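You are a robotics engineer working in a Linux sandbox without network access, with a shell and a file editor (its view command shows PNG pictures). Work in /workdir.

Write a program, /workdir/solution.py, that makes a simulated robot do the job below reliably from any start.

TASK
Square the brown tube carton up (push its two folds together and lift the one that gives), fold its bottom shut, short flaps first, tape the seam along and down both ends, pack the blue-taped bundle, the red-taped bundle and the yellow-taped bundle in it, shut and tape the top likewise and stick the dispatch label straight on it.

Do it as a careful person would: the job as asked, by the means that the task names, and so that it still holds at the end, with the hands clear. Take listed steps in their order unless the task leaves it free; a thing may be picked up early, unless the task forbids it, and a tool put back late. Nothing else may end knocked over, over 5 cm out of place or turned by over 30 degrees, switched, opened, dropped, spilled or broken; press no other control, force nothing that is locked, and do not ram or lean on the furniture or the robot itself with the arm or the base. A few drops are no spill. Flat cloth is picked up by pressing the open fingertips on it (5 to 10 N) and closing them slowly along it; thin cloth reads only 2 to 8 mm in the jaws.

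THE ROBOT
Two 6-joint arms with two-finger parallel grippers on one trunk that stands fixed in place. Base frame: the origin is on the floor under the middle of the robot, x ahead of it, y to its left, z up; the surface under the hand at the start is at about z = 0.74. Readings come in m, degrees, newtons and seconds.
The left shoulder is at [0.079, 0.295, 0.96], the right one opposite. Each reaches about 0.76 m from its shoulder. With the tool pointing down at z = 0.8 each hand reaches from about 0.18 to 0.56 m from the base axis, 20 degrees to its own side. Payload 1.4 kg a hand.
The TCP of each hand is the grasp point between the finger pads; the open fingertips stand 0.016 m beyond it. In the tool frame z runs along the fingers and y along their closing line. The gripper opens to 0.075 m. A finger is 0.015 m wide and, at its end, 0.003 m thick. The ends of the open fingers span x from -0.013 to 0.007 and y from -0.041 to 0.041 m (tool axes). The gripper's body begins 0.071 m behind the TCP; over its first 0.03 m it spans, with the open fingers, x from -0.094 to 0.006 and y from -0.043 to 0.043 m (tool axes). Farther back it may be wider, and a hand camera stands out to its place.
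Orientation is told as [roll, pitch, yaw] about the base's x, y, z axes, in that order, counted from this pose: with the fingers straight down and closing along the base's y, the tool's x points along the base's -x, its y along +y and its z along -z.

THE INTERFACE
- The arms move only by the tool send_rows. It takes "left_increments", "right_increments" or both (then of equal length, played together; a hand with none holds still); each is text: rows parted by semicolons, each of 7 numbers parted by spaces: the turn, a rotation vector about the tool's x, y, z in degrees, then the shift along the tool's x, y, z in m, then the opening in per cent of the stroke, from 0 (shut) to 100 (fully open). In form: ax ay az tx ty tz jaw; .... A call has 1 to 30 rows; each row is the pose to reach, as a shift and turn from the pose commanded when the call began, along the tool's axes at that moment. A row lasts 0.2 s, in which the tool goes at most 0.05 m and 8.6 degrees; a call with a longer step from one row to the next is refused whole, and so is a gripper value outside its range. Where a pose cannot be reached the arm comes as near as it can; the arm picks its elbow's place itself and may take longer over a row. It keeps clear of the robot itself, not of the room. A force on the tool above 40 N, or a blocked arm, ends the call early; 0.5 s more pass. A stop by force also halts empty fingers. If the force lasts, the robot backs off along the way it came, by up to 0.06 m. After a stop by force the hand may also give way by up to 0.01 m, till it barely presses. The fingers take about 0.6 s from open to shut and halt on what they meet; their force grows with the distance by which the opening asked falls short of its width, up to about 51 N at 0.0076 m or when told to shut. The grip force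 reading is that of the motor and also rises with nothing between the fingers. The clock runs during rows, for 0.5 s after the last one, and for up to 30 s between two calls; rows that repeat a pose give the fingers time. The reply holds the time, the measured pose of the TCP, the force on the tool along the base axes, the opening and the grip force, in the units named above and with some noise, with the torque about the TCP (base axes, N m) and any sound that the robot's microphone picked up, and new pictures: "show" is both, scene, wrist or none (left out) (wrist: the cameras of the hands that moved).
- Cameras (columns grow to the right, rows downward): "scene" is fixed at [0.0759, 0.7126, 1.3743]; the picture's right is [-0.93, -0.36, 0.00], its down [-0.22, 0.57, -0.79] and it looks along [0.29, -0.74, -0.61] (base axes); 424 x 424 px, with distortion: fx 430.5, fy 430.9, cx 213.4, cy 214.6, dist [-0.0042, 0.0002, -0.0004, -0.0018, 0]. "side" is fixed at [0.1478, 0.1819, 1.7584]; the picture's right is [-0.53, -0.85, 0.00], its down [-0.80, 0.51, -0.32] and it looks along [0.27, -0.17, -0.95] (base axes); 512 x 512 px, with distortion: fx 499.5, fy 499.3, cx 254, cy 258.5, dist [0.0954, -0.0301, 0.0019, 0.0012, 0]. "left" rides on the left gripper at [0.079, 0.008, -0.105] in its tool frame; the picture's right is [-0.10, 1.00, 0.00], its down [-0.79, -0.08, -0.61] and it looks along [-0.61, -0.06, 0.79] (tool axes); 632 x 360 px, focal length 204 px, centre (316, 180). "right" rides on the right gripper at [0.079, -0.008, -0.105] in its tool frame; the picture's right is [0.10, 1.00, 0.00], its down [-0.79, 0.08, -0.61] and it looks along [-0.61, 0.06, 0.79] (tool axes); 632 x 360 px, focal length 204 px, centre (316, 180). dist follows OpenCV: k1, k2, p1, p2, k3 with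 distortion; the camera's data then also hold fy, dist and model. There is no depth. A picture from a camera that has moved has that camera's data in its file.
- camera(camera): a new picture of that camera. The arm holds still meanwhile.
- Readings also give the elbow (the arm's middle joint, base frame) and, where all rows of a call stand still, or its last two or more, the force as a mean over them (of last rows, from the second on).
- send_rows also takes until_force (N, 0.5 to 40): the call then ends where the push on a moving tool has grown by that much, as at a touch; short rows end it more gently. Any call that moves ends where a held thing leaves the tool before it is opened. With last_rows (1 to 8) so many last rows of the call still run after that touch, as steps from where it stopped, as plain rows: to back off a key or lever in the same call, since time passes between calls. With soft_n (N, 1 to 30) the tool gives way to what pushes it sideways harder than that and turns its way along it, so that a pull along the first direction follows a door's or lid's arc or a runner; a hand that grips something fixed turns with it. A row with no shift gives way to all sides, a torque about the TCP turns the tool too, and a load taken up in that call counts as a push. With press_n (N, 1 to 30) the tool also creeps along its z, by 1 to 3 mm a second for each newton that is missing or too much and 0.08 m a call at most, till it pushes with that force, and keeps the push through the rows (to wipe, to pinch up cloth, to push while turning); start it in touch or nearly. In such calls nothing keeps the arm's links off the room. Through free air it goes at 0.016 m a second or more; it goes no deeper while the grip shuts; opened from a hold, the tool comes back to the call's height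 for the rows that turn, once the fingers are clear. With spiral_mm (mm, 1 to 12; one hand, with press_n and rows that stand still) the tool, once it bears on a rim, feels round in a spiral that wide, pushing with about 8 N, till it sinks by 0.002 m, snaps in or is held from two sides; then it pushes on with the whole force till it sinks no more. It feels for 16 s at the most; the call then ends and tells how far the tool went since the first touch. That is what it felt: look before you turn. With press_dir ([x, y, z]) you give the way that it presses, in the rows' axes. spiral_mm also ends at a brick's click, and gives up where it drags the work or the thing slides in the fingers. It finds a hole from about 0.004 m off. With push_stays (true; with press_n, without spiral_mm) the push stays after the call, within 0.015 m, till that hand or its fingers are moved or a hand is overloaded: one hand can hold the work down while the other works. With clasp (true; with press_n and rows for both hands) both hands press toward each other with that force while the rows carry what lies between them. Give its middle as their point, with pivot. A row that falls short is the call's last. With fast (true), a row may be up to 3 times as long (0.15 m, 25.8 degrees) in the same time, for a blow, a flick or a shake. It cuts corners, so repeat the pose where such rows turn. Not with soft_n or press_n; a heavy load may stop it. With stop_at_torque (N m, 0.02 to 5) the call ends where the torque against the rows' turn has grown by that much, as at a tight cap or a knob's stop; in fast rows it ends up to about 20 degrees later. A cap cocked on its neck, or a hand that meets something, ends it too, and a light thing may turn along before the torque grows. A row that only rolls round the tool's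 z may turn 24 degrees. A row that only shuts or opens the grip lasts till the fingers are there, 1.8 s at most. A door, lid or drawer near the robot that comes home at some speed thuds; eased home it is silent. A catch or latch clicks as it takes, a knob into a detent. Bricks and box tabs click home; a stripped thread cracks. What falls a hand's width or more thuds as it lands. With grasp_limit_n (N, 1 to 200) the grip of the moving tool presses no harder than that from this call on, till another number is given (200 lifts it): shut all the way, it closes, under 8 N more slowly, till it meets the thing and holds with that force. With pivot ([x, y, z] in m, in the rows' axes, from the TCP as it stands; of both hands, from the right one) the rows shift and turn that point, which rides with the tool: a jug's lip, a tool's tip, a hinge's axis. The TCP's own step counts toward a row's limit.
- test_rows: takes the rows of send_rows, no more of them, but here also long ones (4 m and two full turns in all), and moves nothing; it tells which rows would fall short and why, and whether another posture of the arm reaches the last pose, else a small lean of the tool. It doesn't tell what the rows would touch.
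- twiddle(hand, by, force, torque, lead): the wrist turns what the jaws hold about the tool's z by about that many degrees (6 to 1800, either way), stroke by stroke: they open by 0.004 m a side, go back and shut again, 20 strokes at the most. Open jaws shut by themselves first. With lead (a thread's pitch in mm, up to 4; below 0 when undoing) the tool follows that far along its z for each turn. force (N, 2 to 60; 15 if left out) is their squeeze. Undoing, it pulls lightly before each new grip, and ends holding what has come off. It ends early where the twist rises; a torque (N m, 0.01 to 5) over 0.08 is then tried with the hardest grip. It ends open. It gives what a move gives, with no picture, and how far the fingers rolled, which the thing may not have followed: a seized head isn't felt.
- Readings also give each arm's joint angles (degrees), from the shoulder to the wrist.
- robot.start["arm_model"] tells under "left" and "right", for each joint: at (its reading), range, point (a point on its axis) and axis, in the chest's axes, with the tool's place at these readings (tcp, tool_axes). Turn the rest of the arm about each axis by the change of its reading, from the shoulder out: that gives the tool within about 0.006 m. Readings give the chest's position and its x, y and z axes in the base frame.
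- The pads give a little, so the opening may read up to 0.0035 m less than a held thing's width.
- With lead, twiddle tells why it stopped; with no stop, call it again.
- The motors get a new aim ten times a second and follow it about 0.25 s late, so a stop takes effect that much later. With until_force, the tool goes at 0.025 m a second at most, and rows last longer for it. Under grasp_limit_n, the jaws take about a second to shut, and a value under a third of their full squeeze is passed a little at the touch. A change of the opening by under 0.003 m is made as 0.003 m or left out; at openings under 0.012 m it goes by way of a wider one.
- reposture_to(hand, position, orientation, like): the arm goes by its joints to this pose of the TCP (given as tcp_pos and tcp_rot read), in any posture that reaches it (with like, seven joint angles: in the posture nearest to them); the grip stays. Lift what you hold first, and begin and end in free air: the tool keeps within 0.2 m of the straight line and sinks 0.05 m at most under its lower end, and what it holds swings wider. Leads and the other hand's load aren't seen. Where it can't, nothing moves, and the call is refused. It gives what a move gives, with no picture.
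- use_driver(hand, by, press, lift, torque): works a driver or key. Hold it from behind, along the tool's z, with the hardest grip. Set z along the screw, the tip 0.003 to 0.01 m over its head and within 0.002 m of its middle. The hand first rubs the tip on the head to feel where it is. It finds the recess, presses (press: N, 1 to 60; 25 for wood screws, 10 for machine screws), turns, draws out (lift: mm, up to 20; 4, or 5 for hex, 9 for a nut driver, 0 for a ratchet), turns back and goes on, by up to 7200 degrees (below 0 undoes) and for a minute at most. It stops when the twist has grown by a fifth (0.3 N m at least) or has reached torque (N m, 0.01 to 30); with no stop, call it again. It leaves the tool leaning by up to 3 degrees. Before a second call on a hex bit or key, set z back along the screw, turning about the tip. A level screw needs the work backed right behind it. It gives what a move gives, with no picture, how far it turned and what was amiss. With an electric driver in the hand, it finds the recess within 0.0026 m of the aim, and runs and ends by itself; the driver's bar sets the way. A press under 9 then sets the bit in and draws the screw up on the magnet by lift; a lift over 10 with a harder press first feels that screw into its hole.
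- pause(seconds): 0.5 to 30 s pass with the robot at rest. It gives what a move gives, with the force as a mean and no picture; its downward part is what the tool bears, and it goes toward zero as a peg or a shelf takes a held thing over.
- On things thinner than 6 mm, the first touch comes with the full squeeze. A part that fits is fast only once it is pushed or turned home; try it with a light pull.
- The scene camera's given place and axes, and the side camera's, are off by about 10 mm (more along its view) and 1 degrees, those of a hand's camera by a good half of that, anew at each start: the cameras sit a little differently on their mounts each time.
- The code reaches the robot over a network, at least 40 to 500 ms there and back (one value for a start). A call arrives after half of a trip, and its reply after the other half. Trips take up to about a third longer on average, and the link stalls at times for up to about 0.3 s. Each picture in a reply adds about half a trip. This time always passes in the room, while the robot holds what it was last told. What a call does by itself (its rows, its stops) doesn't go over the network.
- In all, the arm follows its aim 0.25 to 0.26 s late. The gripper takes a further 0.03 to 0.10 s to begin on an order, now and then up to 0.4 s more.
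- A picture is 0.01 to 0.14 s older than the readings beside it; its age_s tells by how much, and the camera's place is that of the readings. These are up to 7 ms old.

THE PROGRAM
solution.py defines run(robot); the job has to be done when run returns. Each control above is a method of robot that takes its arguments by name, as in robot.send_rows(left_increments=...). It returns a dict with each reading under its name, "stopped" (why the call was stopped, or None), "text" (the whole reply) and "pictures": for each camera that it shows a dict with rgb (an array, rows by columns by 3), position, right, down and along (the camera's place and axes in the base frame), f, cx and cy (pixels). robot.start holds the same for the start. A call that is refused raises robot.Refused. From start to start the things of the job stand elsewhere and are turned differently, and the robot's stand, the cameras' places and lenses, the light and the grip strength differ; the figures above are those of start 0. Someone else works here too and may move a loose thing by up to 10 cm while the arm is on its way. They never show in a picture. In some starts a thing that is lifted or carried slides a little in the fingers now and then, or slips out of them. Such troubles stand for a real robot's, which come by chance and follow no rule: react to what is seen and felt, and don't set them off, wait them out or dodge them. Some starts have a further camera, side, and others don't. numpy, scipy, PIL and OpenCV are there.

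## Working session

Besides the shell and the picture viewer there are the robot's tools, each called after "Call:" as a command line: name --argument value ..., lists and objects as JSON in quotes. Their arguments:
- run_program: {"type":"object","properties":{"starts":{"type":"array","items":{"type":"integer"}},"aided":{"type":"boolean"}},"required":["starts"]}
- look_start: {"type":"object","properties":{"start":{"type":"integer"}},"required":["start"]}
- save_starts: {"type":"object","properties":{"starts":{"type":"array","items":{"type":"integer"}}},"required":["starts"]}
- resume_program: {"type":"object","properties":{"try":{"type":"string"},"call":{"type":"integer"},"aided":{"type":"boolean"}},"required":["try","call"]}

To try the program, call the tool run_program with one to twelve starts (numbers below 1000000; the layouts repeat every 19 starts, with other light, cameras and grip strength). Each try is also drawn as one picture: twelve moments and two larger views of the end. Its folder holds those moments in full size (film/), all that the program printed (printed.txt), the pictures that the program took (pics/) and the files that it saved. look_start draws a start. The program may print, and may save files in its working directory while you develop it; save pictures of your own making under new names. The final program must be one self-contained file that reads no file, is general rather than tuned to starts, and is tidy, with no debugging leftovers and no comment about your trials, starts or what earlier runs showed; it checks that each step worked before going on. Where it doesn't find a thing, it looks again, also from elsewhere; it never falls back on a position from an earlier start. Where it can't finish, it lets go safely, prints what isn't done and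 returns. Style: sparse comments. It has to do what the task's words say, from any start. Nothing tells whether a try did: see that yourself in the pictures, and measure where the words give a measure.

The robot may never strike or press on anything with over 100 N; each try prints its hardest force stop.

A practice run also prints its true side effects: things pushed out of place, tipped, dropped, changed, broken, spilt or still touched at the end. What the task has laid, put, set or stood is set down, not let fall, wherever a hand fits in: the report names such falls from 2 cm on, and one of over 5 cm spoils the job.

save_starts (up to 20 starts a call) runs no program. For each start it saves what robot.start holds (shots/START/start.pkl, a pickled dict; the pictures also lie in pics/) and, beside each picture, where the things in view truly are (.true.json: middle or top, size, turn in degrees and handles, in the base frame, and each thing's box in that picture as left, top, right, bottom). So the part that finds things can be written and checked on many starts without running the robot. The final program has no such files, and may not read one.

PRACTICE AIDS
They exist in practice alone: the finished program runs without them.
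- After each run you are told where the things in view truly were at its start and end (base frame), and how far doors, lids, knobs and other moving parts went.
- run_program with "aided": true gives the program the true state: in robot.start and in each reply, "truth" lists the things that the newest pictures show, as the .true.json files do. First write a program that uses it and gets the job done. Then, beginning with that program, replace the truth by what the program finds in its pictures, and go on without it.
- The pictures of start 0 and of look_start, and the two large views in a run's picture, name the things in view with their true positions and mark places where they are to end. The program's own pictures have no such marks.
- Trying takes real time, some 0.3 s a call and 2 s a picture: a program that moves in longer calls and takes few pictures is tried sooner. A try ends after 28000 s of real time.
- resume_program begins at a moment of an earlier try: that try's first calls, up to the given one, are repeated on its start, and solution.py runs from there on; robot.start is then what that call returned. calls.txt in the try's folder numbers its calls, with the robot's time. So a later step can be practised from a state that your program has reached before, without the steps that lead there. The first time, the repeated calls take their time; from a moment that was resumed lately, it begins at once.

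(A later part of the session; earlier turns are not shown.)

Call:
run_program --starts '[21,22,23,24,26,27,28,29,30,32,33,34]' --aided true

```text
start 21: the program ran to its end; ended at 1065 s after 349 calls; force stops 0; side effects: tube carton is still touched; picture: runs/136_start21/film.png
truly, at the start (base frame, m): brown tube carton middle [0.389, -0.237, 0.742], turned -90.0 degrees; blue-taped bundle middle [0.552, -0.114, 0.758], turned 7.0 degrees; brown tube carton inside top [0.344, -0.237, 0.823], turned -90.0 degrees; red-taped bundle middle [0.377, 0.029, 0.758], turned -84.0 degrees; yellow-taped bundle middle [0.332, 0.158, 0.758], turned -116.0 degrees; dispatch label middle [0.561, -0.426, 0.815], turned -106.0 degrees; brown tube carton front bottom flap middle [0.298, -0.237, 0.742], turned to 0.0 degrees (shut 90.0, open 0.0); brown tube carton left bottom flap middle [0.302, -0.197, 0.748], turned to 0.0 degrees (shut 90.0, open 0.0); brown tube carton back bottom flap middle [0.297, -0.397, 0.751], turned to 0.0 degrees (shut 90.0, open 0.0); brown tube carton left wall middle [0.389, -0.197, 0.748], turned to 2.0 degrees (shut 90.0, open 0.0); brown tube carton right bottom flap middle [0.301, -0.437, 0.745], turned to -0.0 degrees (shut 90.0, open 0.0); brown tube carton back wall middle [0.388, -0.397, 0.751], turned to 178.0 degrees (shut 90.0, open 0.0); brown tube carton right wall middle [0.388, -0.438, 0.745], turned to 2.0 degrees (shut 90.0, open 0.0); brown tube carton front top flap middle [0.48, -0.238, 0.742], turned to 0.0 degrees (shut 90.0, open 0.0); brown tube carton left top flap middle [0.477, -0.198, 0.748], turned to 0.0 degrees (shut 90.0, open 0.0); brown tube carton back top flap middle [0.48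, -0.398, 0.751], turned to 0.0 degrees (shut 90.0, open 0.0)
truly, at the end (base frame, m): brown tube carton middle [0.183, 0.093, 0.833], turned -1.0 degrees; blue-taped bundle middle [0.3, 0.548, 0.758], turned -157.0 degrees; red-taped bundle middle [0.363, 0.604, 0.758], turned 23.0 degrees; yellow-taped bundle middle [0.428, 0.663, 0.758], turned -157.0 degrees; dispatch label middle [0.561, -0.426, 0.815], turned -106.0 degrees; brown tube carton left bottom flap middle [0.185, 0.006, 0.929], turned to 0.1 degrees (shut 90.0, open 0.0); brown tube carton left wall middle [0.186, 0.093, 0.929], turned to 50.7 degrees (shut 90.0, open 0.0); brown tube carton left top flap middle [0.187, 0.18, 0.929], turned to 0.3 degrees (shut 90.0, open 0.0); brown tube carton front bottom flap middle [0.183, 0.002, 0.833], turned to 0.7 degrees (shut 90.0, open 0.0); brown tube carton front top flap middle [0.185, 0.184, 0.833], turned to 0.6 degrees (shut 90.0, open 0.0); brown tube carton back wall middle [0.346, 0.091, 0.84], turned to 129.3 degrees (shut 90.0, open 0.0); brown tube carton back bottom flap middle [0.344, 0.0, 0.84], turned to 0.8 degrees (shut 90.0, open 0.0); brown tube carton back top flap middle [0.347, 0.182, 0.84], turned to -0.0 degrees (shut 90.0, open 0.0); brown tube carton right bottom flap middle [0.342, 0.004, 0.745], turned to 0.6 degrees (shut 90.0, open 0.0); brown tube carton right wall middle [0.344, 0.091, 0.744], turned to 50.7 degrees (shut 90.0, open 0.0); brown tube carton right top flap middle [0.345, 0.179, 0.745], turned to 0.5 degrees (shut 90.0, open 0.0)
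truly, parts that move: brown tube carton front bottom flap turns from 90 (shut) to 0 (open) degrees: 0 at the start, 0 to 1.3 on the way, 0.7 at the end; brown tube carton left bottom flap turns from 90 (shut) to 0 (open) degrees: 0 at the start, 0 to 0.1 on the way, 0.1 at the end; brown tube carton back bottom flap turns from 90 (shut) to 0 (open) degrees: 0 at the start, -9.6 to 10.1 on the way, 0.8 at the end; brown tube carton left wall turns from 90 (shut) to 0 (open) degrees: 2 at the start, 2 to 118.7 on the way, 50.7 at the end; brown tube carton right bottom flap turns from 90 (shut) to 0 (open) degrees: -0 at the start, -0 to 1.2 on the way, 0.6 at the end; brown tube carton back wall turns from 90 (shut) to 0 (open) degrees: 178 at the start, 61.3 to 178 on the way, 129.3 at the end; brown tube carton right wall turns from 90 (shut) to 0 (open) degrees: 2 at the start, 2 to 118.7 on the way, 50.7 at the end; brown tube carton front top flap turns from 90 (shut) to 0 (open) degrees: 0 at the start, -0.4 to 3.1 on the way, 0.6 at the end
TROUBLE close the carton cannot be made out

start 22: the program ran to its end; ended at 1285 s after 699 calls; force stops 0; side effects: tube carton on the floor; tc bundle0 on the floor; tc bundle1 on the floor; tc bundle2 on the floor; picture: runs/136_start22/film.png
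truly, at the start (base frame, m): brown tube carton middle [0.482, 0.205, 0.742], turned -42.0 degrees; blue-taped bundle middle [0.378, 0.347, 0.758], turned -43.0 degrees; brown tube carton inside top [0.452, 0.172, 0.823], turned -42.0 degrees; red-taped bundle middle [0.323, 0.437, 0.758], turned -38.0 degrees; yellow-taped bundle middle [0.235, 0.526, 0.758], turned -31.0 degrees; dispatch label middle [0.759, 0.217, 0.815], turned -45.0 degrees; brown tube carton left bottom flap middle [0.393, 0.168, 0.748], turned to 0.0 degrees (shut 90.0, open 0.0); brown tube carton front bottom flap middle [0.42, 0.138, 0.742], turned to 0.0 degrees (shut 90.0, open 0.0); brown tube carton back bottom flap middle [0.538, 0.03, 0.751], turned to 0.0 degrees (shut 90.0, open 0.0); brown tube carton left wall middle [0.452, 0.232, 0.748], turned to 2.0 degrees (shut 90.0, open 0.0); brown tube carton right bottom flap middle [0.571, 0.006, 0.745], turned to -0.0 degrees (shut 90.0, open 0.0); brown tube carton left top flap middle [0.511, 0.297, 0.748], turned to 0.0 degrees (shut 90.0, open 0.0); brown tube carton back wall middle [0.6, 0.097, 0.751], turned to 178.0 degrees (shut 90.0, open 0.0); brown tube carton front top flap middle [0.543, 0.273, 0.742], turned to 0.0 degrees (shut 90.0, open 0.0)
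truly, at the end (base frame, m): blue-taped bundle middle [0.31, -0.054, 0.045], turned 87.0 degrees; red-taped bundle middle [0.323, -0.16, 0.018], turned 91.0 degrees; yellow-taped bundle middle [0.302, -0.129, 0.04], turned -67.0 degrees; dispatch label middle [0.759, 0.217, 0.815], turned -45.0 degrees; blue tape gun middle [0.596, -0.166, 0.769], turned 70.0 degrees
truly, parts that move: brown tube carton left bottom flap turns from 90 (shut) to 0 (open) degrees: 0 at the start, 0 to 104.4 on the way, 89.7 at the end; brown tube carton front bottom flap turns from 90 (shut) to 0 (open) degrees: 0 at the start, -1.5 to 90.3 on the way, 90 at the end; brown tube carton back bottom flap turns from 90 (shut) to 0 (open) degrees: 0 at the start, -8 to 90.3 on the way, 90 at the end; brown tube carton left wall turns from 90 (shut) to 0 (open) degrees: 2 at the start, 2 to 119.2 on the way, 89.9 at the end; brown tube carton right bottom flap turns from 90 (shut) to 0 (open) degrees: -0 at the start, -0.1 to 104.8 on the way, 89.7 at the end; brown tube carton left top flap turns from 90 (shut) to 0 (open) degrees: 0 at the start, -7.2 to 2.2 on the way, -3.3 at the end; brown tube carton back wall turns from 90 (shut) to 0 (open) degrees: 178 at the start, 60.8 to 178 on the way, 90.1 at the end; brown tube carton front top flap turns from 90 (shut) to 0 (open) degrees: 0 at the start, -15.4 to 8.9 on the way, -7.4 at the end
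TROUBLE close the carton cannot be made out

start 23: the program ran to its end; ended at 4019 s after 2186 calls; force stops 0; side effects: none; picture: runs/136_start23/film.png
truly, at the start (base frame, m): brown tube carton middle [0.343, -0.011, 0.742], turned -71.0 degrees; blue-taped bundle middle [0.445, 0.186, 0.758], turned -94.0 degrees; brown tube carton inside top [0.301, -0.025, 0.823], turned -71.0 degrees; red-taped bundle middle [0.477, 0.265, 0.758], turned -89.0 degrees; yellow-taped bundle middle [0.498, 0.382, 0.758], turned 109.0 degrees; dispatch label middle [0.705, -0.185, 0.815], turned -101.0 degrees; brown tube carton front bottom flap middle [0.256, -0.04, 0.742], turned to 0.0 degrees (shut 90.0, open 0.0); brown tube carton left bottom flap middle [0.247, -0.001, 0.748], turned to 0.0 degrees (shut 90.0, open 0.0); brown tube carton left wall middle [0.33, 0.027, 0.748], turned to 2.0 degrees (shut 90.0, open 0.0); brown tube carton left top flap middle [0.413, 0.055, 0.748], turned to 0.0 degrees (shut 90.0, open 0.0); brown tube carton back bottom flap middle [0.308, -0.192, 0.751], turned to 0.0 degrees (shut 90.0, open 0.0); brown tube carton back wall middle [0.394, -0.162, 0.751], turned to 178.0 degrees (shut 90.0, open 0.0); brown tube carton front top flap middle [0.429, 0.019, 0.742], turned to 0.0 degrees (shut 90.0, open 0.0); brown tube carton back top flap middle [0.481, -0.133, 0.751], turned to 0.0 degrees (shut 90.0, open 0.0); leaflet middle [0.731, 0.113, 0.873], turned -92.0 degrees; blue tape gun middle [0.443, -0.398, 0.769], turned 5.0 degrees
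truly, at the end (base frame, m): brown tube carton middle [0.361, 0.017, 0.792], turned 132.0 degrees; dispatch label middle [0.705, -0.185, 0.815], turned -101.0 degrees; brown tube carton left wall middle [0.503, -0.019, 0.792], turned to 89.8 degrees (shut 90.0, open 0.0); label feeder middle [0.731, -0.19, 0.777], turned -101.0 degrees; brown tube carton left top flap middle [0.476, 0.011, 0.839], turned to 90.0 degrees (shut 90.0, open 0.0); blue tape gun middle [0.444, -0.382, 0.769], turned 45.0 degrees; brown tube carton front top flap middle [0.391, 0.044, 0.843], turned to 90.1 degrees (shut 90.0, open 0.0); brown tube carton back top flap middle [0.452, 0.099, 0.843], turned to 90.3 degrees (shut 90.0, open 0.0); leaflet middle [0.737, 0.115, 0.873], turned -94.0 degrees; brown tube carton back wall middle [0.482, 0.126, 0.792], turned to 90.2 degrees (shut 90.0, open 0.0); brown tube carton front bottom flap middle [0.391, 0.044, 0.742], turned to 90.0 degrees (shut 90.0, open 0.0); brown tube carton right top flap middle [0.367, 0.132, 0.839], turned to 90.0 degrees (shut 90.0, open 0.0); brown tube carton right wall middle [0.34, 0.162, 0.792], turned to 89.8 degrees (shut 90.0, open 0.0)
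truly, parts that move: brown tube carton front bottom flap turns from 90 (shut) to 0 (open) degrees: 0 at the start, -1.5 to 90.3 on the way, 90 at the end; brown tube carton left bottom flap turns from 90 (shut) to 0 (open) degrees: 0 at the start, -1.4 to 103.7 on the way, 89.7 at the end; brown tube carton left wall turns from 90 (shut) to 0 (open) degrees: 2 at the start, 2 to 121.5 on the way, 89.8 at the end; brown tube carton left top flap turns from 90 (shut) to 0 (open) degrees: 0 at the start, -1.6 to 104.7 on the way, 90 at the end; brown tube carton back bottom flap turns from 90 (shut) to 0 (open) degrees: 0 at the start, -7.6 to 90.3 on the way, 90 at the end; brown tube carton back wall turns from 90 (shut) to 0 (open) degrees: 178 at the start, 58.5 to 178 on the way, 90.2 at the end; brown tube carton front top flap turns from 90 (shut) to 0 (open) degrees: 0 at the start, -3.1 to 90.3 on the way, 90.1 at the end; brown tube carton back top flap turns from 90 (shut) to 0 (open) degrees: 0 at the start, -13.9 to 90.3 on the way, 90.3 at the end
TROUBLE stick the steps lead nowhere

start 24: the program ran to its end; ended at 2219 s after 922 calls; force stops 0; side effects: none; picture: runs/136_start24/film.png
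truly, at the start (base frame, m): brown tube carton middle [0.46, -0.09, 0.742], turned -90.0 degrees; blue-taped bundle middle [0.435, 0.068, 0.758], turned 86.0 degrees; brown tube carton inside top [0.415, -0.09, 0.823], turned -90.0 degrees; red-taped bundle middle [0.426, 0.141, 0.758], turned -94.0 degrees; yellow-taped bundle middle [0.574, 0.281, 0.758], turned -51.0 degrees; dispatch label middle [0.685, -0.3, 0.815], turned -90.0 degrees; brown tube carton back bottom flap middle [0.369, -0.25, 0.751], turned to 0.0 degrees (shut 90.0, open 0.0); ball bearing middle [0.145, 0.48, 0.744], turned 180.0 degrees; brown tube carton front bottom flap middle [0.369, -0.09, 0.742], turned to 0.0 degrees (shut 90.0, open 0.0); brown tube carton left bottom flap middle [0.373, -0.05, 0.748], turned to 0.0 degrees (shut 90.0, open 0.0); ball bearing middle [0.145, 0.55, 0.744], turned 180.0 degrees; brown tube carton back wall middle [0.46, -0.25, 0.751], turned to 178.0 degrees (shut 90.0, open 0.0); slotted rotor middle [0.072, 0.614, 0.785], turned 0.0 degrees; brown tube carton left wall middle [0.46, -0.05, 0.748], turned to 2.0 degrees (shut 90.0, open 0.0); nylon parts holder middle [0.072, 0.542, 0.756], turned 180.0 degrees; brown tube carton right wall middle [0.46, -0.29, 0.745], turned to 2.0 degrees (shut 90.0, open 0.0)
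truly, at the end (base frame, m): brown tube carton middle [0.44, -0.119, 0.792], turned 149.0 degrees; dispatch label middle [0.456, -0.082, 0.845], turned -120.0 degrees; ball bearing middle [0.145, 0.48, 0.744], turned 180.0 degrees; ball bearing middle [0.145, 0.55, 0.744], turned 180.0 degrees; blue tape gun middle [0.496, -0.497, 0.769], turned 5.0 degrees; nylon parts holder middle [0.072, 0.542, 0.756], turned 180.0 degrees; slotted rotor middle [0.072, 0.614, 0.785], turned 0.0 degrees; brown tube carton front top flap middle [0.462, -0.085, 0.843], turned to 90.1 degrees (shut 90.0, open 0.0); brown tube carton right top flap middle [0.413, -0.007, 0.839], turned to 89.8 degrees (shut 90.0, open 0.0); brown tube carton left top flap middle [0.552, -0.091, 0.839], turned to 89.8 degrees (shut 90.0, open 0.0)
truly, parts that move: brown tube carton back bottom flap turns from 90 (shut) to 0 (open) degrees: 0 at the start, -8.5 to 90.3 on the way, 90 at the end; brown tube carton front bottom flap turns from 90 (shut) to 0 (open) degrees: 0 at the start, -1.5 to 90.3 on the way, 90 at the end; brown tube carton left bottom flap turns from 90 (shut) to 0 (open) degrees: 0 at the start, -2.3 to 133.3 on the way, 89.7 at the end; brown tube carton back wall turns from 90 (shut) to 0 (open) degrees: 178 at the start, 60.9 to 178 on the way, 90.2 at the end; brown tube carton left wall turns from 90 (shut) to 0 (open) degrees: 2 at the start, 2 to 119.1 on the way, 89.8 at the end; brown tube carton right wall turns from 90 (shut) to 0 (open) degrees: 2 at the start, 2 to 119.1 on the way, 89.8 at the end; brown tube carton right top flap turns from 90 (shut) to 0 (open) degrees: -0 at the start, -0 to 132.8 on the way, 89.8 at the end; brown tube carton back top flap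 turns from 90 (shut) to 0 (open) degrees: 0 at the start, -0.4 to 90.3 on the way, 90.1 at the end

start 26: the program did not end by itself; ended at 159 s after 101 calls; force stops 0; side effects: none; picture: runs/136_start26/film.png
truly, at the start (base frame, m): brown tube carton middle [0.505, -0.138, 0.742], turned -95.0 degrees; blue-taped bundle middle [0.547, 0.083, 0.758], turned -86.0 degrees; brown tube carton inside top [0.461, -0.134, 0.823], turned -95.0 degrees; red-taped bundle middle [0.535, 0.157, 0.758], turned -92.0 degrees; yellow-taped bundle middle [0.539, 0.31, 0.758], turned 20.0 degrees; dispatch label middle [0.714, -0.306, 0.815], turned -117.0 degrees; ball bearing middle [0.145, 0.48, 0.744], turned 180.0 degrees; ball bearing middle [0.145, 0.55, 0.744], turned 180.0 degrees; brown tube carton back bottom flap middle [0.4, -0.289, 0.751], turned to 0.0 degrees (shut 90.0, open 0.0); nylon parts holder middle [0.072, 0.542, 0.756], turned 180.0 degrees; blue tape gun middle [0.493, -0.498, 0.769], turned 5.0 degrees; brown tube carton back wall middle [0.49, -0.297, 0.751], turned to 178.0 degrees (shut 90.0, open 0.0); brown tube carton back top flap middle [0.581, -0.306, 0.751], turned to 0.0 degrees (shut 90.0, open 0.0); brown tube carton front bottom flap middle [0.414, -0.13, 0.742], turned to 0.0 degrees (shut 90.0, open 0.0)
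truly, at the end (base frame, m): brown tube carton middle [0.505, -0.138, 0.742], turned -95.0 degrees; blue-taped bundle middle [0.283, 0.553, 0.758], turned 26.0 degrees; brown tube carton inside top [0.461, -0.134, 0.823], turned -95.0 degrees; red-taped bundle middle [0.349, 0.61, 0.758], turned -154.0 degrees; yellow-taped bundle middle [0.412, 0.676, 0.758], turned 26.0 degrees; dispatch label middle [0.714, -0.306, 0.815], turned -117.0 degrees; ball bearing middle [0.145, 0.55, 0.744], turned 180.0 degrees; ball bearing middle [0.145, 0.48, 0.744], turned 180.0 degrees; fibre vane middle [0.072, 0.564, 0.755], turned 0.0 degrees; fibre vane middle [0.072, 0.53, 0.755], turned 0.0 degrees; slotted rotor middle [0.072, 0.614, 0.785], turned 0.0 degrees; nylon parts holder middle [0.072, 0.542, 0.756], turned 180.0 degrees; fibre vane middle [0.072, 0.496, 0.755], turned 0.0 degrees; fibre vane middle [0.072, 0.462, 0.755], turned 0.0 degrees; brown tube carton back bottom flap middle [0.4, -0.289, 0.751], turned to 0.0 degrees (shut 90.0, open 0.0); brown tube carton back wall middle [0.49, -0.297, 0.751], turned to 178.0 degrees (shut 90.0, open 0.0)
truly, parts that move: brown tube carton back bottom flap turns from 90 (shut) to 0 (open) degrees: 0 at the start, 0 to 0 on the way, 0 at the end; brown tube carton back wall turns from 90 (shut) to 0 (open) degrees: 178 at the start, 178 to 178 on the way, 178 at the end; brown tube carton back top flap turns from 90 (shut) to 0 (open) degrees: 0 at the start, 0 to 0 on the way, 0 at the end; brown tube carton front bottom flap turns from 90 (shut) to 0 (open) degrees: 0 at the start, 0 to 0 on the way, 0 at the end; brown tube carton left bottom flap turns from 90 (shut) to 0 (open) degrees: 0 at the start, 0 to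 0 on the way, 0 at the end; brown tube carton left wall turns from 90 (shut) to 0 (open) degrees: 2 at the start, 2 to 2 on the way, 2 at the end; brown tube carton left top flap turns from 90 (shut) to 0 (open) degrees: 0 at the start, 0 to 0 on the way, 0 at the end; brown tube carton front top flap turns from 90 (shut) to 0 (open) degrees: 0 at the start, 0 to 0 on the way, 0 at the end

start 27: the program ran to its end; ended at 1955 s after 845 calls; force stops 0; side effects: tube carton back is still touched; tube carton back bottom is still touched; tube carton back top is still touched; tube carton front bottom is still touched; picture: runs/136_start27/film.png
truly, at the start (base frame, m): brown tube carton middle [0.302, 0.018, 0.742], turned -69.0 degrees; blue-taped bundle middle [0.514, 0.014, 0.758], turned 179.0 degrees; brown tube carton inside top [0.26, 0.001, 0.823], turned -69.0 degrees; red-taped bundle middle [0.318, 0.242, 0.758], turned -58.0 degrees; yellow-taped bundle middle [0.358, 0.367, 0.758], turned -95.0 degrees; dispatch label middle [0.572, -0.189, 0.815], turned -111.0 degrees; brown tube carton front bottom flap middle [0.217, -0.016, 0.742], turned to 0.0 degrees (shut 90.0, open 0.0); brown tube carton left bottom flap middle [0.206, 0.023, 0.748], turned to 0.0 degrees (shut 90.0, open 0.0); brown tube carton back bottom flap middle [0.275, -0.165, 0.751], turned to 0.0 degrees (shut 90.0, open 0.0); brown tube carton left wall middle [0.287, 0.055, 0.748], turned to 2.0 degrees (shut 90.0, open 0.0); brown tube carton back wall middle [0.36, -0.131, 0.751], turned to 178.0 degrees (shut 90.0, open 0.0); brown tube carton left top flap middle [0.369, 0.087, 0.748], turned to 0.0 degrees (shut 90.0, open 0.0); brown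 tube carton right bottom flap middle [0.294, -0.201, 0.745], turned to -0.0 degrees (shut 90.0, open 0.0); brown tube carton right wall middle [0.375, -0.169, 0.745], turned to 2.0 degrees (shut 90.0, open 0.0); brown tube carton front top flap middle [0.387, 0.051, 0.742], turned to 0.0 degrees (shut 90.0, open 0.0); brown tube carton back top flap middle [0.445, -0.098, 0.751], turned to 0.0 degrees (shut 90.0, open 0.0)
truly, at the end (base frame, m): brown tube carton middle [0.237, 0.012, 0.874], turned 180.0 degrees; red-taped bundle middle [0.233, 0.138, 0.844], turned -89.0 degrees; yellow-taped bundle middle [0.233, 0.079, 0.845], turned -89.0 degrees; dispatch label middle [0.571, -0.19, 0.815], turned -110.0 degrees; brown tube carton right top flap middle [0.188, 0.095, 0.956], turned to 85.6 degrees (shut 90.0, open 0.0); brown tube carton back top flap middle [0.276, 0.154, 0.948], turned to 33.7 degrees (shut 90.0, open 0.0); brown tube carton right wall middle [0.129, 0.095, 0.93], turned to 89.8 degrees (shut 90.0, open 0.0); brown tube carton front top flap middle [0.276, 0.036, 0.949], turned to 34.0 degrees (shut 90.0, open 0.0); brown tube carton back wall middle [0.237, 0.176, 0.873], turned to 90.2 degrees (shut 90.0, open 0.0); brown tube carton back bottom flap middle [0.213, 0.135, 0.828], turned to 89.7 degrees (shut 90.0, open 0.0); brown tube carton left top flap middle [0.332, 0.094, 0.88], turned to 85.6 degrees (shut 90.0, open 0.0); blue tape gun middle [0.348, -0.371, 0.769], turned 50.0 degrees; brown tube carton front bottom flap middle [0.213, 0.052, 0.829], turned to 89.8 degrees (shut 90.0, open 0.0); brown tube carton left bottom flap middle [0.287, 0.093, 0.794], turned to 89.7 degrees (shut 90.0, open 0.0); brown tube carton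 left wall middle [0.345, 0.094, 0.817], turned to 89.8 degrees (shut 90.0, open 0.0); label feeder middle [0.596, -0.199, 0.777], turned -110.0 degrees
truly, parts that move: brown tube carton front bottom flap turns from 90 (shut) to 0 (open) degrees: 0 at the start, -1.2 to 90.3 on the way, 89.8 at the end; brown tube carton left bottom flap turns from 90 (shut) to 0 (open) degrees: 0 at the start, -0.8 to 127 on the way, 89.7 at the end; brown tube carton back bottom flap turns from 90 (shut) to 0 (open) degrees: 0 at the start, -10.6 to 90.3 on the way, 89.7 at the end; brown tube carton left wall turns from 90 (shut) to 0 (open) degrees: 2 at the start, 2 to 119.2 on the way, 89.8 at the end; brown tube carton back wall turns from 90 (shut) to 0 (open) degrees: 178 at the start, 60.8 to 178 on the way, 90.2 at the end; brown tube carton left top flap turns from 90 (shut) to 0 (open) degrees: 0 at the start, -3.3 to 100.4 on the way, 85.6 at the end; brown tube carton right bottom flap turns from 90 (shut) to 0 (open) degrees: -0 at the start, -0 to 109.7 on the way, 89.7 at the end; brown tube carton right wall turns from 90 (shut) to 0 (open) degrees: 2 at the start, 2 to 119.2 on the way, 89.8 at the end
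TROUBLE close the carton cannot be made out

start 28: the program did not end by itself; ended at 602 s after 280 calls; force stops 0; side effects: tc gun is still touched; picture: runs/136_start28/film.png
truly, at the start (base frame, m): brown tube carton middle [0.253, -0.202, 0.742], turned -90.0 degrees; blue-taped bundle middle [0.388, -0.02, 0.758], turned -97.0 degrees; brown tube carton inside top [0.208, -0.202, 0.823], turned -90.0 degrees; red-taped bundle middle [0.38, 0.065, 0.758], turned -90.0 degrees; yellow-taped bundle middle [0.444, 0.207, 0.758], turned 140.0 degrees; dispatch label middle [0.524, -0.435, 0.815], turned -92.0 degrees; brown tube carton front top flap middle [0.344, -0.203, 0.742], turned to 0.0 degrees (shut 90.0, open 0.0); brown tube carton left top flap middle [0.34, -0.162, 0.748], turned to 0.0 degrees (shut 90.0, open 0.0); brown tube carton left wall middle [0.253, -0.162, 0.748], turned to 2.0 degrees (shut 90.0, open 0.0); brown tube carton back top flap middle [0.343, -0.362, 0.751], turned to 0.0 degrees (shut 90.0, open 0.0); brown tube carton back wall middle [0.252, -0.362, 0.751], turned to 178.0 degrees (shut 90.0, open 0.0); brown tube carton front bottom flap middle [0.161, -0.202, 0.742], turned to 0.0 degrees (shut 90.0, open 0.0); brown tube carton left bottom flap middle [0.165, -0.162, 0.748], turned to 0.0 degrees (shut 90.0, open 0.0); brown tube carton back bottom flap middle [0.161, -0.362, 0.751], turned to 0.0 degrees (shut 90.0, open 0.0); label feeder middle [0.55, -0.436, 0.777], turned -92.0 degrees; leaflet middle [0.648, -0.123, 0.873], turned -91.0 degrees
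truly, at the end (base frame, m): brown tube carton middle [0.325, -0.242, 0.871], turned -40.0 degrees; blue-taped bundle middle [0.39, 0.505, 0.758], turned -112.0 degrees; brown tube carton inside top [0.378, -0.18, 0.916], turned -40.0 degrees; red-taped bundle middle [0.403, 0.589, 0.758], turned -112.0 degrees; yellow-taped bundle middle [0.415, 0.679, 0.758], turned -112.0 degrees; dispatch label middle [0.524, -0.435, 0.815], turned -92.0 degrees; blue tape gun middle [0.345, -0.6, 0.795], turned 5.0 degrees; label feeder middle [0.55, -0.436, 0.777], turned -92.0 degrees; brown tube carton front top flap middle [0.325, -0.242, 0.78], turned to 0.8 degrees (shut 90.0, open 0.0); brown tube carton right top flap middle [0.471, -0.258, 0.784], turned to 1.0 degrees (shut 90.0, open 0.0); brown tube carton right wall middle [0.471, -0.258, 0.871], turned to 89.8 degrees (shut 90.0, open 0.0); slotted rotor middle [-0.078, 0.514, 0.785], turned 0.0 degrees; brown tube carton front bottom flap middle [0.344, -0.22, 0.95], turned to 46.4 degrees (shut 90.0, open 0.0); brown tube carton right bottom flap middle [0.44, -0.232, 0.92], turned to 87.0 degrees (shut 90.0, open 0.0)
truly, parts that move: brown tube carton front top flap turns from 90 (shut) to 0 (open) degrees: 0 at the start, -0.7 to 4.2 on the way, 0.8 at the end; brown tube carton left top flap turns from 90 (shut) to 0 (open) degrees: 0 at the start, 0 to 2.3 on the way, 0.8 at the end; brown tube carton left wall turns from 90 (shut) to 0 (open) degrees: 2 at the start, 2 to 120.9 on the way, 89.8 at the end; brown tube carton back top flap turns from 90 (shut) to 0 (open) degrees: 0 at the start, -2.5 to 1.6 on the way, 0.2 at the end; brown tube carton back wall turns from 90 (shut) to 0 (open) degrees: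 178 at the start, 59.1 to 178 on the way, 90.2 at the end; brown tube carton front bottom flap turns from 90 (shut) to 0 (open) degrees: 0 at the start, -3.3 to 71.8 on the way, 46.4 at the end; brown tube carton left bottom flap turns from 90 (shut) to 0 (open) degrees: 0 at the start, 0 to 114.6 on the way, 87 at the end; brown tube carton back bottom flap turns from 90 (shut) to 0 (open) degrees: 0 at the start, -8.7 to 79 on the way, 47.3 at the end

start 29: the program ran to its end; ended at 1838 s after 856 calls; force stops 0; side effects: none; picture: runs/136_start29/film.png
truly, at the start (base frame, m): brown tube carton middle [0.321, -0.119, 0.742], turned -99.0 degrees; blue-taped bundle middle [0.36, 0.103, 0.758], turned -88.0 degrees; brown tube carton inside top [0.277, -0.112, 0.823], turned -99.0 degrees; red-taped bundle middle [0.38, 0.165, 0.758], turned -90.0 degrees; yellow-taped bundle middle [0.323, 0.317, 0.758], turned -22.0 degrees; dispatch label middle [0.517, -0.321, 0.815], turned -99.0 degrees; brown tube carton back wall middle [0.296, -0.277, 0.751], turned to 178.0 degrees (shut 90.0, open 0.0); brown tube carton front top flap middle [0.412, -0.134, 0.742], turned to 0.0 degrees (shut 90.0, open 0.0); brown tube carton back top flap middle [0.386, -0.292, 0.751], turned to 0.0 degrees (shut 90.0, open 0.0); brown tube carton left wall middle [0.328, -0.08, 0.748], turned to 2.0 degrees (shut 90.0, open 0.0); brown tube carton left top flap middle [0.414, -0.094, 0.748], turned to 0.0 degrees (shut 90.0, open 0.0); brown tube carton front bottom flap middle [0.231, -0.105, 0.742], turned to 0.0 degrees (shut 90.0, open 0.0); brown tube carton back bottom flap middle [0.206, -0.263, 0.751], turned to 0.0 degrees (shut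 90.0, open 0.0); brown tube carton left bottom flap middle [0.241, -0.066, 0.748], turned to 0.0 degrees (shut 90.0, open 0.0); label feeder middle [0.542, -0.325, 0.777], turned -99.0 degrees; leaflet middle [0.61, -0.017, 0.873], turned -92.0 degrees
truly, at the end (base frame, m): brown tube carton middle [0.253, -0.042, 0.792], turned 103.0 degrees; dispatch label middle [0.295, -0.03, 0.845], turned -168.0 degrees; blue tape gun middle [0.341, -0.498, 0.769], turned 6.0 degrees; brown tube carton left wall middle [0.36, -0.142, 0.792], turned to 89.8 degrees (shut 90.0, open 0.0); brown tube carton left top flap middle [0.351, -0.103, 0.839], turned to 89.9 degrees (shut 90.0, open 0.0); label feeder middle [0.542, -0.325, 0.777], turned -99.0 degrees; brown tube carton right wall middle [0.306, 0.095, 0.792], turned to 89.8 degrees (shut 90.0, open 0.0); brown tube carton right top flap middle [0.315, 0.055, 0.839], turned to 89.9 degrees (shut 90.0, open 0.0); ball bearing middle [-0.005, 0.48, 0.744], turned 180.0 degrees; brown tube carton front top flap middle [0.293, -0.033, 0.843], turned to 90.2 degrees (shut 90.0, open 0.0); ball bearing middle [-0.005, 0.55, 0.744], turned 180.0 degrees; brown tube carton back top flap middle [0.373, -0.014, 0.843], turned to 90.0 degrees (shut 90.0, open 0.0); brown tube carton front bottom flap middle [0.293, -0.033, 0.742], turned to 90.0 degrees (shut 90.0, open 0.0)
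truly, parts that move: brown tube carton back wall turns from 90 (shut) to 0 (open) degrees: 178 at the start, 59.3 to 178 on the way, 90.2 at the end; brown tube carton front top flap turns from 90 (shut) to 0 (open) degrees: 0 at the start, -5.6 to 90.3 on the way, 90.2 at the end; brown tube carton back top flap turns from 90 (shut) to 0 (open) degrees: 0 at the start, -2.2 to 90.3 on the way, 90 at the end; brown tube carton left wall turns from 90 (shut) to 0 (open) degrees: 2 at the start, 2 to 120.7 on the way, 89.8 at the end; brown tube carton left top flap turns from 90 (shut) to 0 (open) degrees: 0 at the start, -4.9 to 107.2 on the way, 89.9 at the end; brown tube carton front bottom flap turns from 90 (shut) to 0 (open) degrees: 0 at the start, -0.1 to 90.3 on the way, 90 at the end; brown tube carton back bottom flap turns from 90 (shut) to 0 (open) degrees: 0 at the start, -7.8 to 90.3 on the way, 90 at the end; brown tube carton left bottom flap turns from 90 (shut) to 0 (open) degrees: 0 at the start, 0 to 132.5 on the way, 89.7 at the end

start 30: the program did not end by itself; ended at 87 s after 52 calls; force stops 0; side effects: none; picture: runs/136_start30/film.png
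truly, at the start (base frame, m): brown tube carton middle [0.424, 0.156, 0.742], turned -45.0 degrees; blue-taped bundle middle [0.343, 0.336, 0.758], turned -46.0 degrees; brown tube carton inside top [0.393, 0.124, 0.823], turned -45.0 degrees; red-taped bundle middle [0.293, 0.385, 0.758], turned -45.0 degrees; yellow-taped bundle middle [0.22, 0.469, 0.758], turned 139.0 degrees; dispatch label middle [0.732, 0.166, 0.815], turned -45.0 degrees; brown tube carton left bottom flap middle [0.334, 0.122, 0.748], turned to 0.0 degrees (shut 90.0, open 0.0); brown tube carton front bottom flap middle [0.36, 0.091, 0.742], turned to 0.0 degrees (shut 90.0, open 0.0); brown tube carton back bottom flap middle [0.473, -0.022, 0.751], turned to 0.0 degrees (shut 90.0, open 0.0); brown tube carton left wall middle [0.396, 0.184, 0.748], turned to 2.0 degrees (shut 90.0, open 0.0); brown tube carton back wall middle [0.537, 0.043, 0.751], turned to 178.0 degrees (shut 90.0, open 0.0); brown tube carton left top flap middle [0.458, 0.246, 0.748], turned to 0.0 degrees (shut 90.0, open 0.0); leaflet middle [0.611, 0.483, 0.873], turned -45.0 degrees; brown tube carton front top flap middle [0.489, 0.22, 0.742], turned to 0.0 degrees (shut 90.0, open 0.0); brown tube carton back top flap middle [0.602, 0.107, 0.751], turned to 0.0 degrees (shut 90.0, open 0.0)
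truly, at the end (base frame, m): brown tube carton middle [0.424, 0.156, 0.742], turned -45.0 degrees; blue-taped bundle middle [0.343, 0.336, 0.758], turned -46.0 degrees; brown tube carton inside top [0.393, 0.124, 0.823], turned -45.0 degrees; red-taped bundle middle [0.293, 0.385, 0.758], turned -45.0 degrees; yellow-taped bundle middle [0.22, 0.469, 0.758], turned 139.0 degrees; dispatch label middle [0.732, 0.166, 0.815], turned -45.0 degrees; brown tube carton left bottom flap middle [0.334, 0.122, 0.748], turned to 0.0 degrees (shut 90.0, open 0.0); brown tube carton front bottom flap middle [0.36, 0.091, 0.742], turned to 0.0 degrees (shut 90.0, open 0.0); brown tube carton left wall middle [0.396, 0.184, 0.748], turned to 2.0 degrees (shut 90.0, open 0.0); brown tube carton left top flap middle [0.458, 0.246, 0.748], turned to 0.0 degrees (shut 90.0, open 0.0); brown tube carton front top flap middle [0.489, 0.22, 0.742], turned to 0.0 degrees (shut 90.0, open 0.0); brown tube carton back bottom flap middle [0.473, -0.022, 0.751], turned to 0.0 degrees (shut 90.0, open 0.0); brown tube carton back wall middle [0.537, 0.043, 0.751], turned to 178.0 degrees (shut 90.0, open 0.0); leaflet middle [0.611, 0.483, 0.873], turned -45.0 degrees; brown tube carton back top flap middle [0.602, 0.107, 0.751], turned to 0.0 degrees (shut 90.0, open 0.0)
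truly, parts that move: brown tube carton left bottom flap turns from 90 (shut) to 0 (open) degrees: 0 at the start, 0 to 0 on the way, 0 at the end; brown tube carton front bottom flap turns from 90 (shut) to 0 (open) degrees: 0 at the start, 0 to 0 on the way, 0 at the end; brown tube carton back bottom flap turns from 90 (shut) to 0 (open) degrees: 0 at the start, 0 to 0 on the way, 0 at the end; brown tube carton left wall turns from 90 (shut) to 0 (open) degrees: 2 at the start, 2 to 2 on the way, 2 at the end; brown tube carton back wall turns from 90 (shut) to 0 (open) degrees: 178 at the start, 178 to 178 on the way, 178 at the end; brown tube carton left top flap turns from 90 (shut) to 0 (open) degrees: 0 at the start, 0 to 0 on the way, 0 at the end; brown tube carton front top flap turns from 90 (shut) to 0 (open) degrees: 0 at the start, 0 to 0 on the way, 0 at the end; brown tube carton back top flap turns from 90 (shut) to 0 (open) degrees: 0 at the start, 0 to 0 on the way, 0 at the end

start 32: the program ran to its end; ended at 1457 s after 682 calls; force stops 0; side effects: none; picture: runs/136_start32/film.png
truly, at the start (base frame, m): brown tube carton middle [0.278, -0.198, 0.742], turned -98.0 degrees; blue-taped bundle middle [0.354, 0.005, 0.758], turned -93.0 degrees; brown tube carton inside top [0.234, -0.192, 0.823], turned -98.0 degrees; red-taped bundle middle [0.38, 0.065, 0.758], turned -90.0 degrees; yellow-taped bundle middle [0.433, 0.158, 0.758], turned -77.0 degrees; dispatch label middle [0.52, -0.439, 0.815], turned -74.0 degrees; brown tube carton front top flap middle [0.368, -0.211, 0.742], turned to 0.0 degrees (shut 90.0, open 0.0); brown tube carton left wall middle [0.283, -0.158, 0.748], turned to 2.0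 degrees (shut 90.0, open 0.0); brown tube carton back wall middle [0.255, -0.356, 0.751], turned to 178.0 degrees (shut 90.0, open 0.0); brown tube carton left top flap middle [0.37, -0.171, 0.748], turned to 0.0 degrees (shut 90.0, open 0.0); brown tube carton back top flap middle [0.345, -0.37, 0.751], turned to 0.0 degrees (shut 90.0, open 0.0); brown tube carton front bottom flap middle [0.187, -0.185, 0.742], turned to 0.0 degrees (shut 90.0, open 0.0); brown tube carton left bottom flap middle [0.197, -0.146, 0.748], turned to 0.0 degrees (shut 90.0, open 0.0); brown tube carton back bottom flap middle [0.164, -0.343, 0.751], turned to 0.0 degrees (shut 90.0, open 0.0); label feeder middle [0.545, -0.432, 0.777], turned -74.0 degrees; leaflet middle [0.65, -0.122, 0.873], turned -94.0 degrees
truly, at the end (base frame, m): brown tube carton middle [0.307, -0.236, 0.792], turned 124.0 degrees; dispatch label middle [0.34, -0.211, 0.845], turned 33.0 degrees; brown tube carton front top flap middle [0.341, -0.213, 0.843], turned to 90.1 degrees (shut 90.0, open 0.0); brown tube carton left top flap middle [0.42, -0.258, 0.839], turned to 89.8 degrees (shut 90.0, open 0.0); brown tube carton left wall middle [0.443, -0.292, 0.792], turned to 89.9 degrees (shut 90.0, open 0.0); brown tube carton back top flap middle [0.409, -0.168, 0.843], turned to 90.1 degrees (shut 90.0, open 0.0); blue tape gun middle [0.343, -0.61, 0.769], turned 4.0 degrees; brown tube carton right top flap middle [0.33, -0.123, 0.839], turned to 89.8 degrees (shut 90.0, open 0.0); label feeder middle [0.545, -0.432, 0.777], turned -74.0 degrees; brown tube carton back wall middle [0.443, -0.145, 0.792], turned to 90.1 degrees (shut 90.0, open 0.0); brown tube carton right wall middle [0.308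, -0.089, 0.792], turned to 89.9 degrees (shut 90.0, open 0.0)
truly, parts that move: brown tube carton front top flap turns from 90 (shut) to 0 (open) degrees: 0 at the start, -5.5 to 90.3 on the way, 90.1 at the end; brown tube carton left wall turns from 90 (shut) to 0 (open) degrees: 2 at the start, 2 to 118.4 on the way, 89.9 at the end; brown tube carton back wall turns from 90 (shut) to 0 (open) degrees: 178 at the start, 61.6 to 178 on the way, 90.1 at the end; brown tube carton left top flap turns from 90 (shut) to 0 (open) degrees: 0 at the start, -1.5 to 106.3 on the way, 89.8 at the end; brown tube carton back top flap turns from 90 (shut) to 0 (open) degrees: 0 at the start, -0.3 to 90.3 on the way, 90.1 at the end; brown tube carton front bottom flap turns from 90 (shut) to 0 (open) degrees: 0 at the start, -0.5 to 90.3 on the way, 90 at the end; brown tube carton left bottom flap turns from 90 (shut) to 0 (open) degrees: 0 at the start, 0 to 128.3 on the way, 89.7 at the end; brown tube carton back bottom flap turns from 90 (shut) to 0 (open) degrees: 0 at the start, -8.7 to 90.3 on the way, 90 at the end

start 33: the program ran to its end; ended at 2022 s after 968 calls; force stops 0; side effects: none; picture: runs/136_start33/film.png
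truly, at the start (base frame, m): brown tube carton middle [0.292, -0.147, 0.742], turned -76.0 degrees; blue-taped bundle middle [0.398, 0.022, 0.758], turned -91.0 degrees; brown tube carton inside top [0.249, -0.158, 0.823], turned -76.0 degrees; red-taped bundle middle [0.347, 0.113, 0.758], turned -91.0 degrees; yellow-taped bundle middle [0.364, 0.231, 0.758], turned -56.0 degrees; dispatch label middle [0.584, -0.354, 0.815], turned -87.0 degrees; brown tube carton back wall middle [0.331, -0.302, 0.751], turned to 178.0 degrees (shut 90.0, open 0.0); brown tube carton back top flap middle [0.42, -0.28, 0.751], turned to 0.0 degrees (shut 90.0, open 0.0); brown tube carton left wall middle [0.282, -0.108, 0.748], turned to 2.0 degrees (shut 90.0, open 0.0); brown tube carton front top flap middle [0.381, -0.125, 0.742], turned to 0.0 degrees (shut 90.0, open 0.0); brown tube carton back bottom flap middle [0.242, -0.325, 0.751], turned to 0.0 degrees (shut 90.0, open 0.0); brown tube carton left top flap middle [0.367, -0.087, 0.748], turned to 0.0 degrees (shut 90.0, open 0.0); brown tube carton front bottom flap middle [0.204, -0.169, 0.742], turned to 0.0 degrees (shut 90.0, open 0.0); brown tube carton left bottom flap middle [0.198, -0.13, 0.748], turned to 0.0 degrees (shut 90.0, open 0.0); leaflet middle [0.651, 0.032, 0.873], turned -90.0 degrees; label feeder middle [0.61, -0.352, 0.777], turned -87.0 degrees
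truly, at the end (base frame, m): brown tube carton middle [0.325, -0.164, 0.792], turned 132.0 degrees; dispatch label middle [0.346, -0.131, 0.845], turned -139.0 degrees; blue tape gun middle [0.345, -0.548, 0.769], turned 5.0 degrees; brown tube carton front top flap middle [0.355, -0.137, 0.843], turned to 90.1 degrees (shut 90.0, open 0.0); brown tube carton left top flap middle [0.44, -0.17, 0.839], turned to 89.8 degrees (shut 90.0, open 0.0); brown tube carton left wall middle [0.467, -0.201, 0.792], turned to 89.8 degrees (shut 90.0, open 0.0); ball bearing middle [-0.005, 0.43, 0.744], turned 180.0 degrees; brown tube carton back top flap middle [0.417, -0.082, 0.843], turned to 90.1 degrees (shut 90.0, open 0.0); ball bearing middle [-0.005, 0.5, 0.744], turned 180.0 degrees; brown tube carton right top flap middle [0.332, -0.049, 0.839], turned to 89.9 degrees (shut 90.0, open 0.0); label feeder middle [0.61, -0.352, 0.777], turned -87.0 degrees; fibre vane middle [-0.078, 0.412, 0.755], turned 0.0 degrees; brown tube carton right wall middle [0.305, -0.019, 0.792], turned to 89.8 degrees (shut 90.0, open 0.0); nylon parts holder middle [-0.078, 0.492, 0.756], turned 180.0 degrees; brown tube carton back wall middle [0.447, -0.055, 0.792], turned to 90.2 degrees (shut 90.0, open 0.0)
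truly, parts that move: brown tube carton back wall turns from 90 (shut) to 0 (open) degrees: 178 at the start, 59.4 to 178 on the way, 90.2 at the end; brown tube carton back top flap turns from 90 (shut) to 0 (open) degrees: 0 at the start, -2.7 to 90.3 on the way, 90.1 at the end; brown tube carton left wall turns from 90 (shut) to 0 (open) degrees: 2 at the start, 2 to 120.6 on the way, 89.8 at the end; brown tube carton front top flap turns from 90 (shut) to 0 (open) degrees: 0 at the start, -16.5 to 90.3 on the way, 90.1 at the end; brown tube carton back bottom flap turns from 90 (shut) to 0 (open) degrees: 0 at the start, -9.9 to 90.3 on the way, 90 at the end; brown tube carton left top flap turns from 90 (shut) to 0 (open) degrees: 0 at the start, -1.5 to 102.4 on the way, 89.8 at the end; brown tube carton front bottom flap turns from 90 (shut) to 0 (open) degrees: 0 at the start, -4.6 to 90.3 on the way, 90 at the end; brown tube carton left bottom flap turns from 90 (shut) to 0 (open) degrees: 0 at the start, -0.3 to 128.4 on the way, 89.7 at the end

start 34: the program ran to its end; ended at 2095 s after 932 calls; force stops 0; side effects: none; picture: runs/136_start34/film.png
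truly, at the start (base frame, m): brown tube carton middle [0.432, -0.115, 0.742], turned -73.0 degrees; blue-taped bundle middle [0.57, 0.088, 0.758], turned 103.0 degrees; brown tube carton inside top [0.39, -0.128, 0.823], turned -73.0 degrees; red-taped bundle middle [0.53, 0.165, 0.758], turned -90.0 degrees; yellow-taped bundle middle [0.44, 0.264, 0.758], turned -94.0 degrees; dispatch label middle [0.679, -0.331, 0.815], turned -97.0 degrees; nylon parts holder middle [0.072, 0.542, 0.756], turned 180.0 degrees; slotted rotor middle [0.072, 0.614, 0.785], turned 0.0 degrees; brown tube carton back bottom flap middle [0.393, -0.295, 0.751], turned to 0.0 degrees (shut 90.0, open 0.0); blue tape gun middle [0.494, -0.498, 0.769], turned 5.0 degrees; brown tube carton back wall middle [0.48, -0.268, 0.751], turned to 178.0 degrees (shut 90.0, open 0.0); brown tube carton front bottom flap middle [0.345, -0.142, 0.742], turned to 0.0 degrees (shut 90.0, open 0.0); leaflet middle [0.0, 0.799, 0.873], turned 0.0 degrees
truly, at the end (base frame, m): brown tube carton middle [0.414, -0.109, 0.792], turned 149.0 degrees; dispatch label middle [0.433, -0.071, 0.845], turned -119.0 degrees; blue tape gun middle [0.491, -0.497, 0.769], turned 6.0 degrees; nylon parts holder middle [0.072, 0.542, 0.756], turned 180.0 degrees; slotted rotor middle [0.072, 0.614, 0.785], turned 0.0 degrees; brown tube carton front top flap middle [0.435, -0.074, 0.843], turned to 90.1 degrees (shut 90.0, open 0.0); brown tube carton left top flap middle [0.526, -0.081, 0.839], turned to 89.8 degrees (shut 90.0, open 0.0); brown tube carton front bottom flap middle [0.435, -0.074, 0.742], turned to 90.0 degrees (shut 90.0, open 0.0); brown tube carton right top flap middle [0.387, 0.003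, 0.839], turned to 89.8 degrees (shut 90.0, open 0.0); brown tube carton right wall middle [0.352, 0.024, 0.792], turned to 89.7 degrees (shut 90.0, open 0.0)
truly, parts that move: brown tube carton back bottom flap turns from 90 (shut) to 0 (open) degrees: 0 at the start, -8.4 to 90.3 on the way, 90 at the end; brown tube carton back wall turns from 90 (shut) to 0 (open) degrees: 178 at the start, 63.2 to 178 on the way, 90.3 at the end; brown tube carton front bottom flap turns from 90 (shut) to 0 (open) degrees: 0 at the start, -0.9 to 90.3 on the way, 90 at the end; brown tube carton left bottom flap turns from 90 (shut) to 0 (open) degrees: 0 at the start, -0.4 to 130.5 on the way, 89.7 at the end; brown tube carton back top flap turns from 90 (shut) to 0 (open) degrees: 0 at the start, -0.3 to 90.3 on the way, 90.1 at the end; brown tube carton left wall turns from 90 (shut) to 0 (open) degrees: 2 at the start, 2 to 116.8 on the way, 89.7 at the end; brown tube carton left top flap turns from 90 (shut) to 0 (open) degrees: 0 at the start, -1.4 to 101 on the way, 89.8 at the end; brown tube carton front top flap turns from 90 (shut) to 0 (open) degrees: 0 at the start, -3.5 to 90.3 on the way, 90.1 at the end
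```

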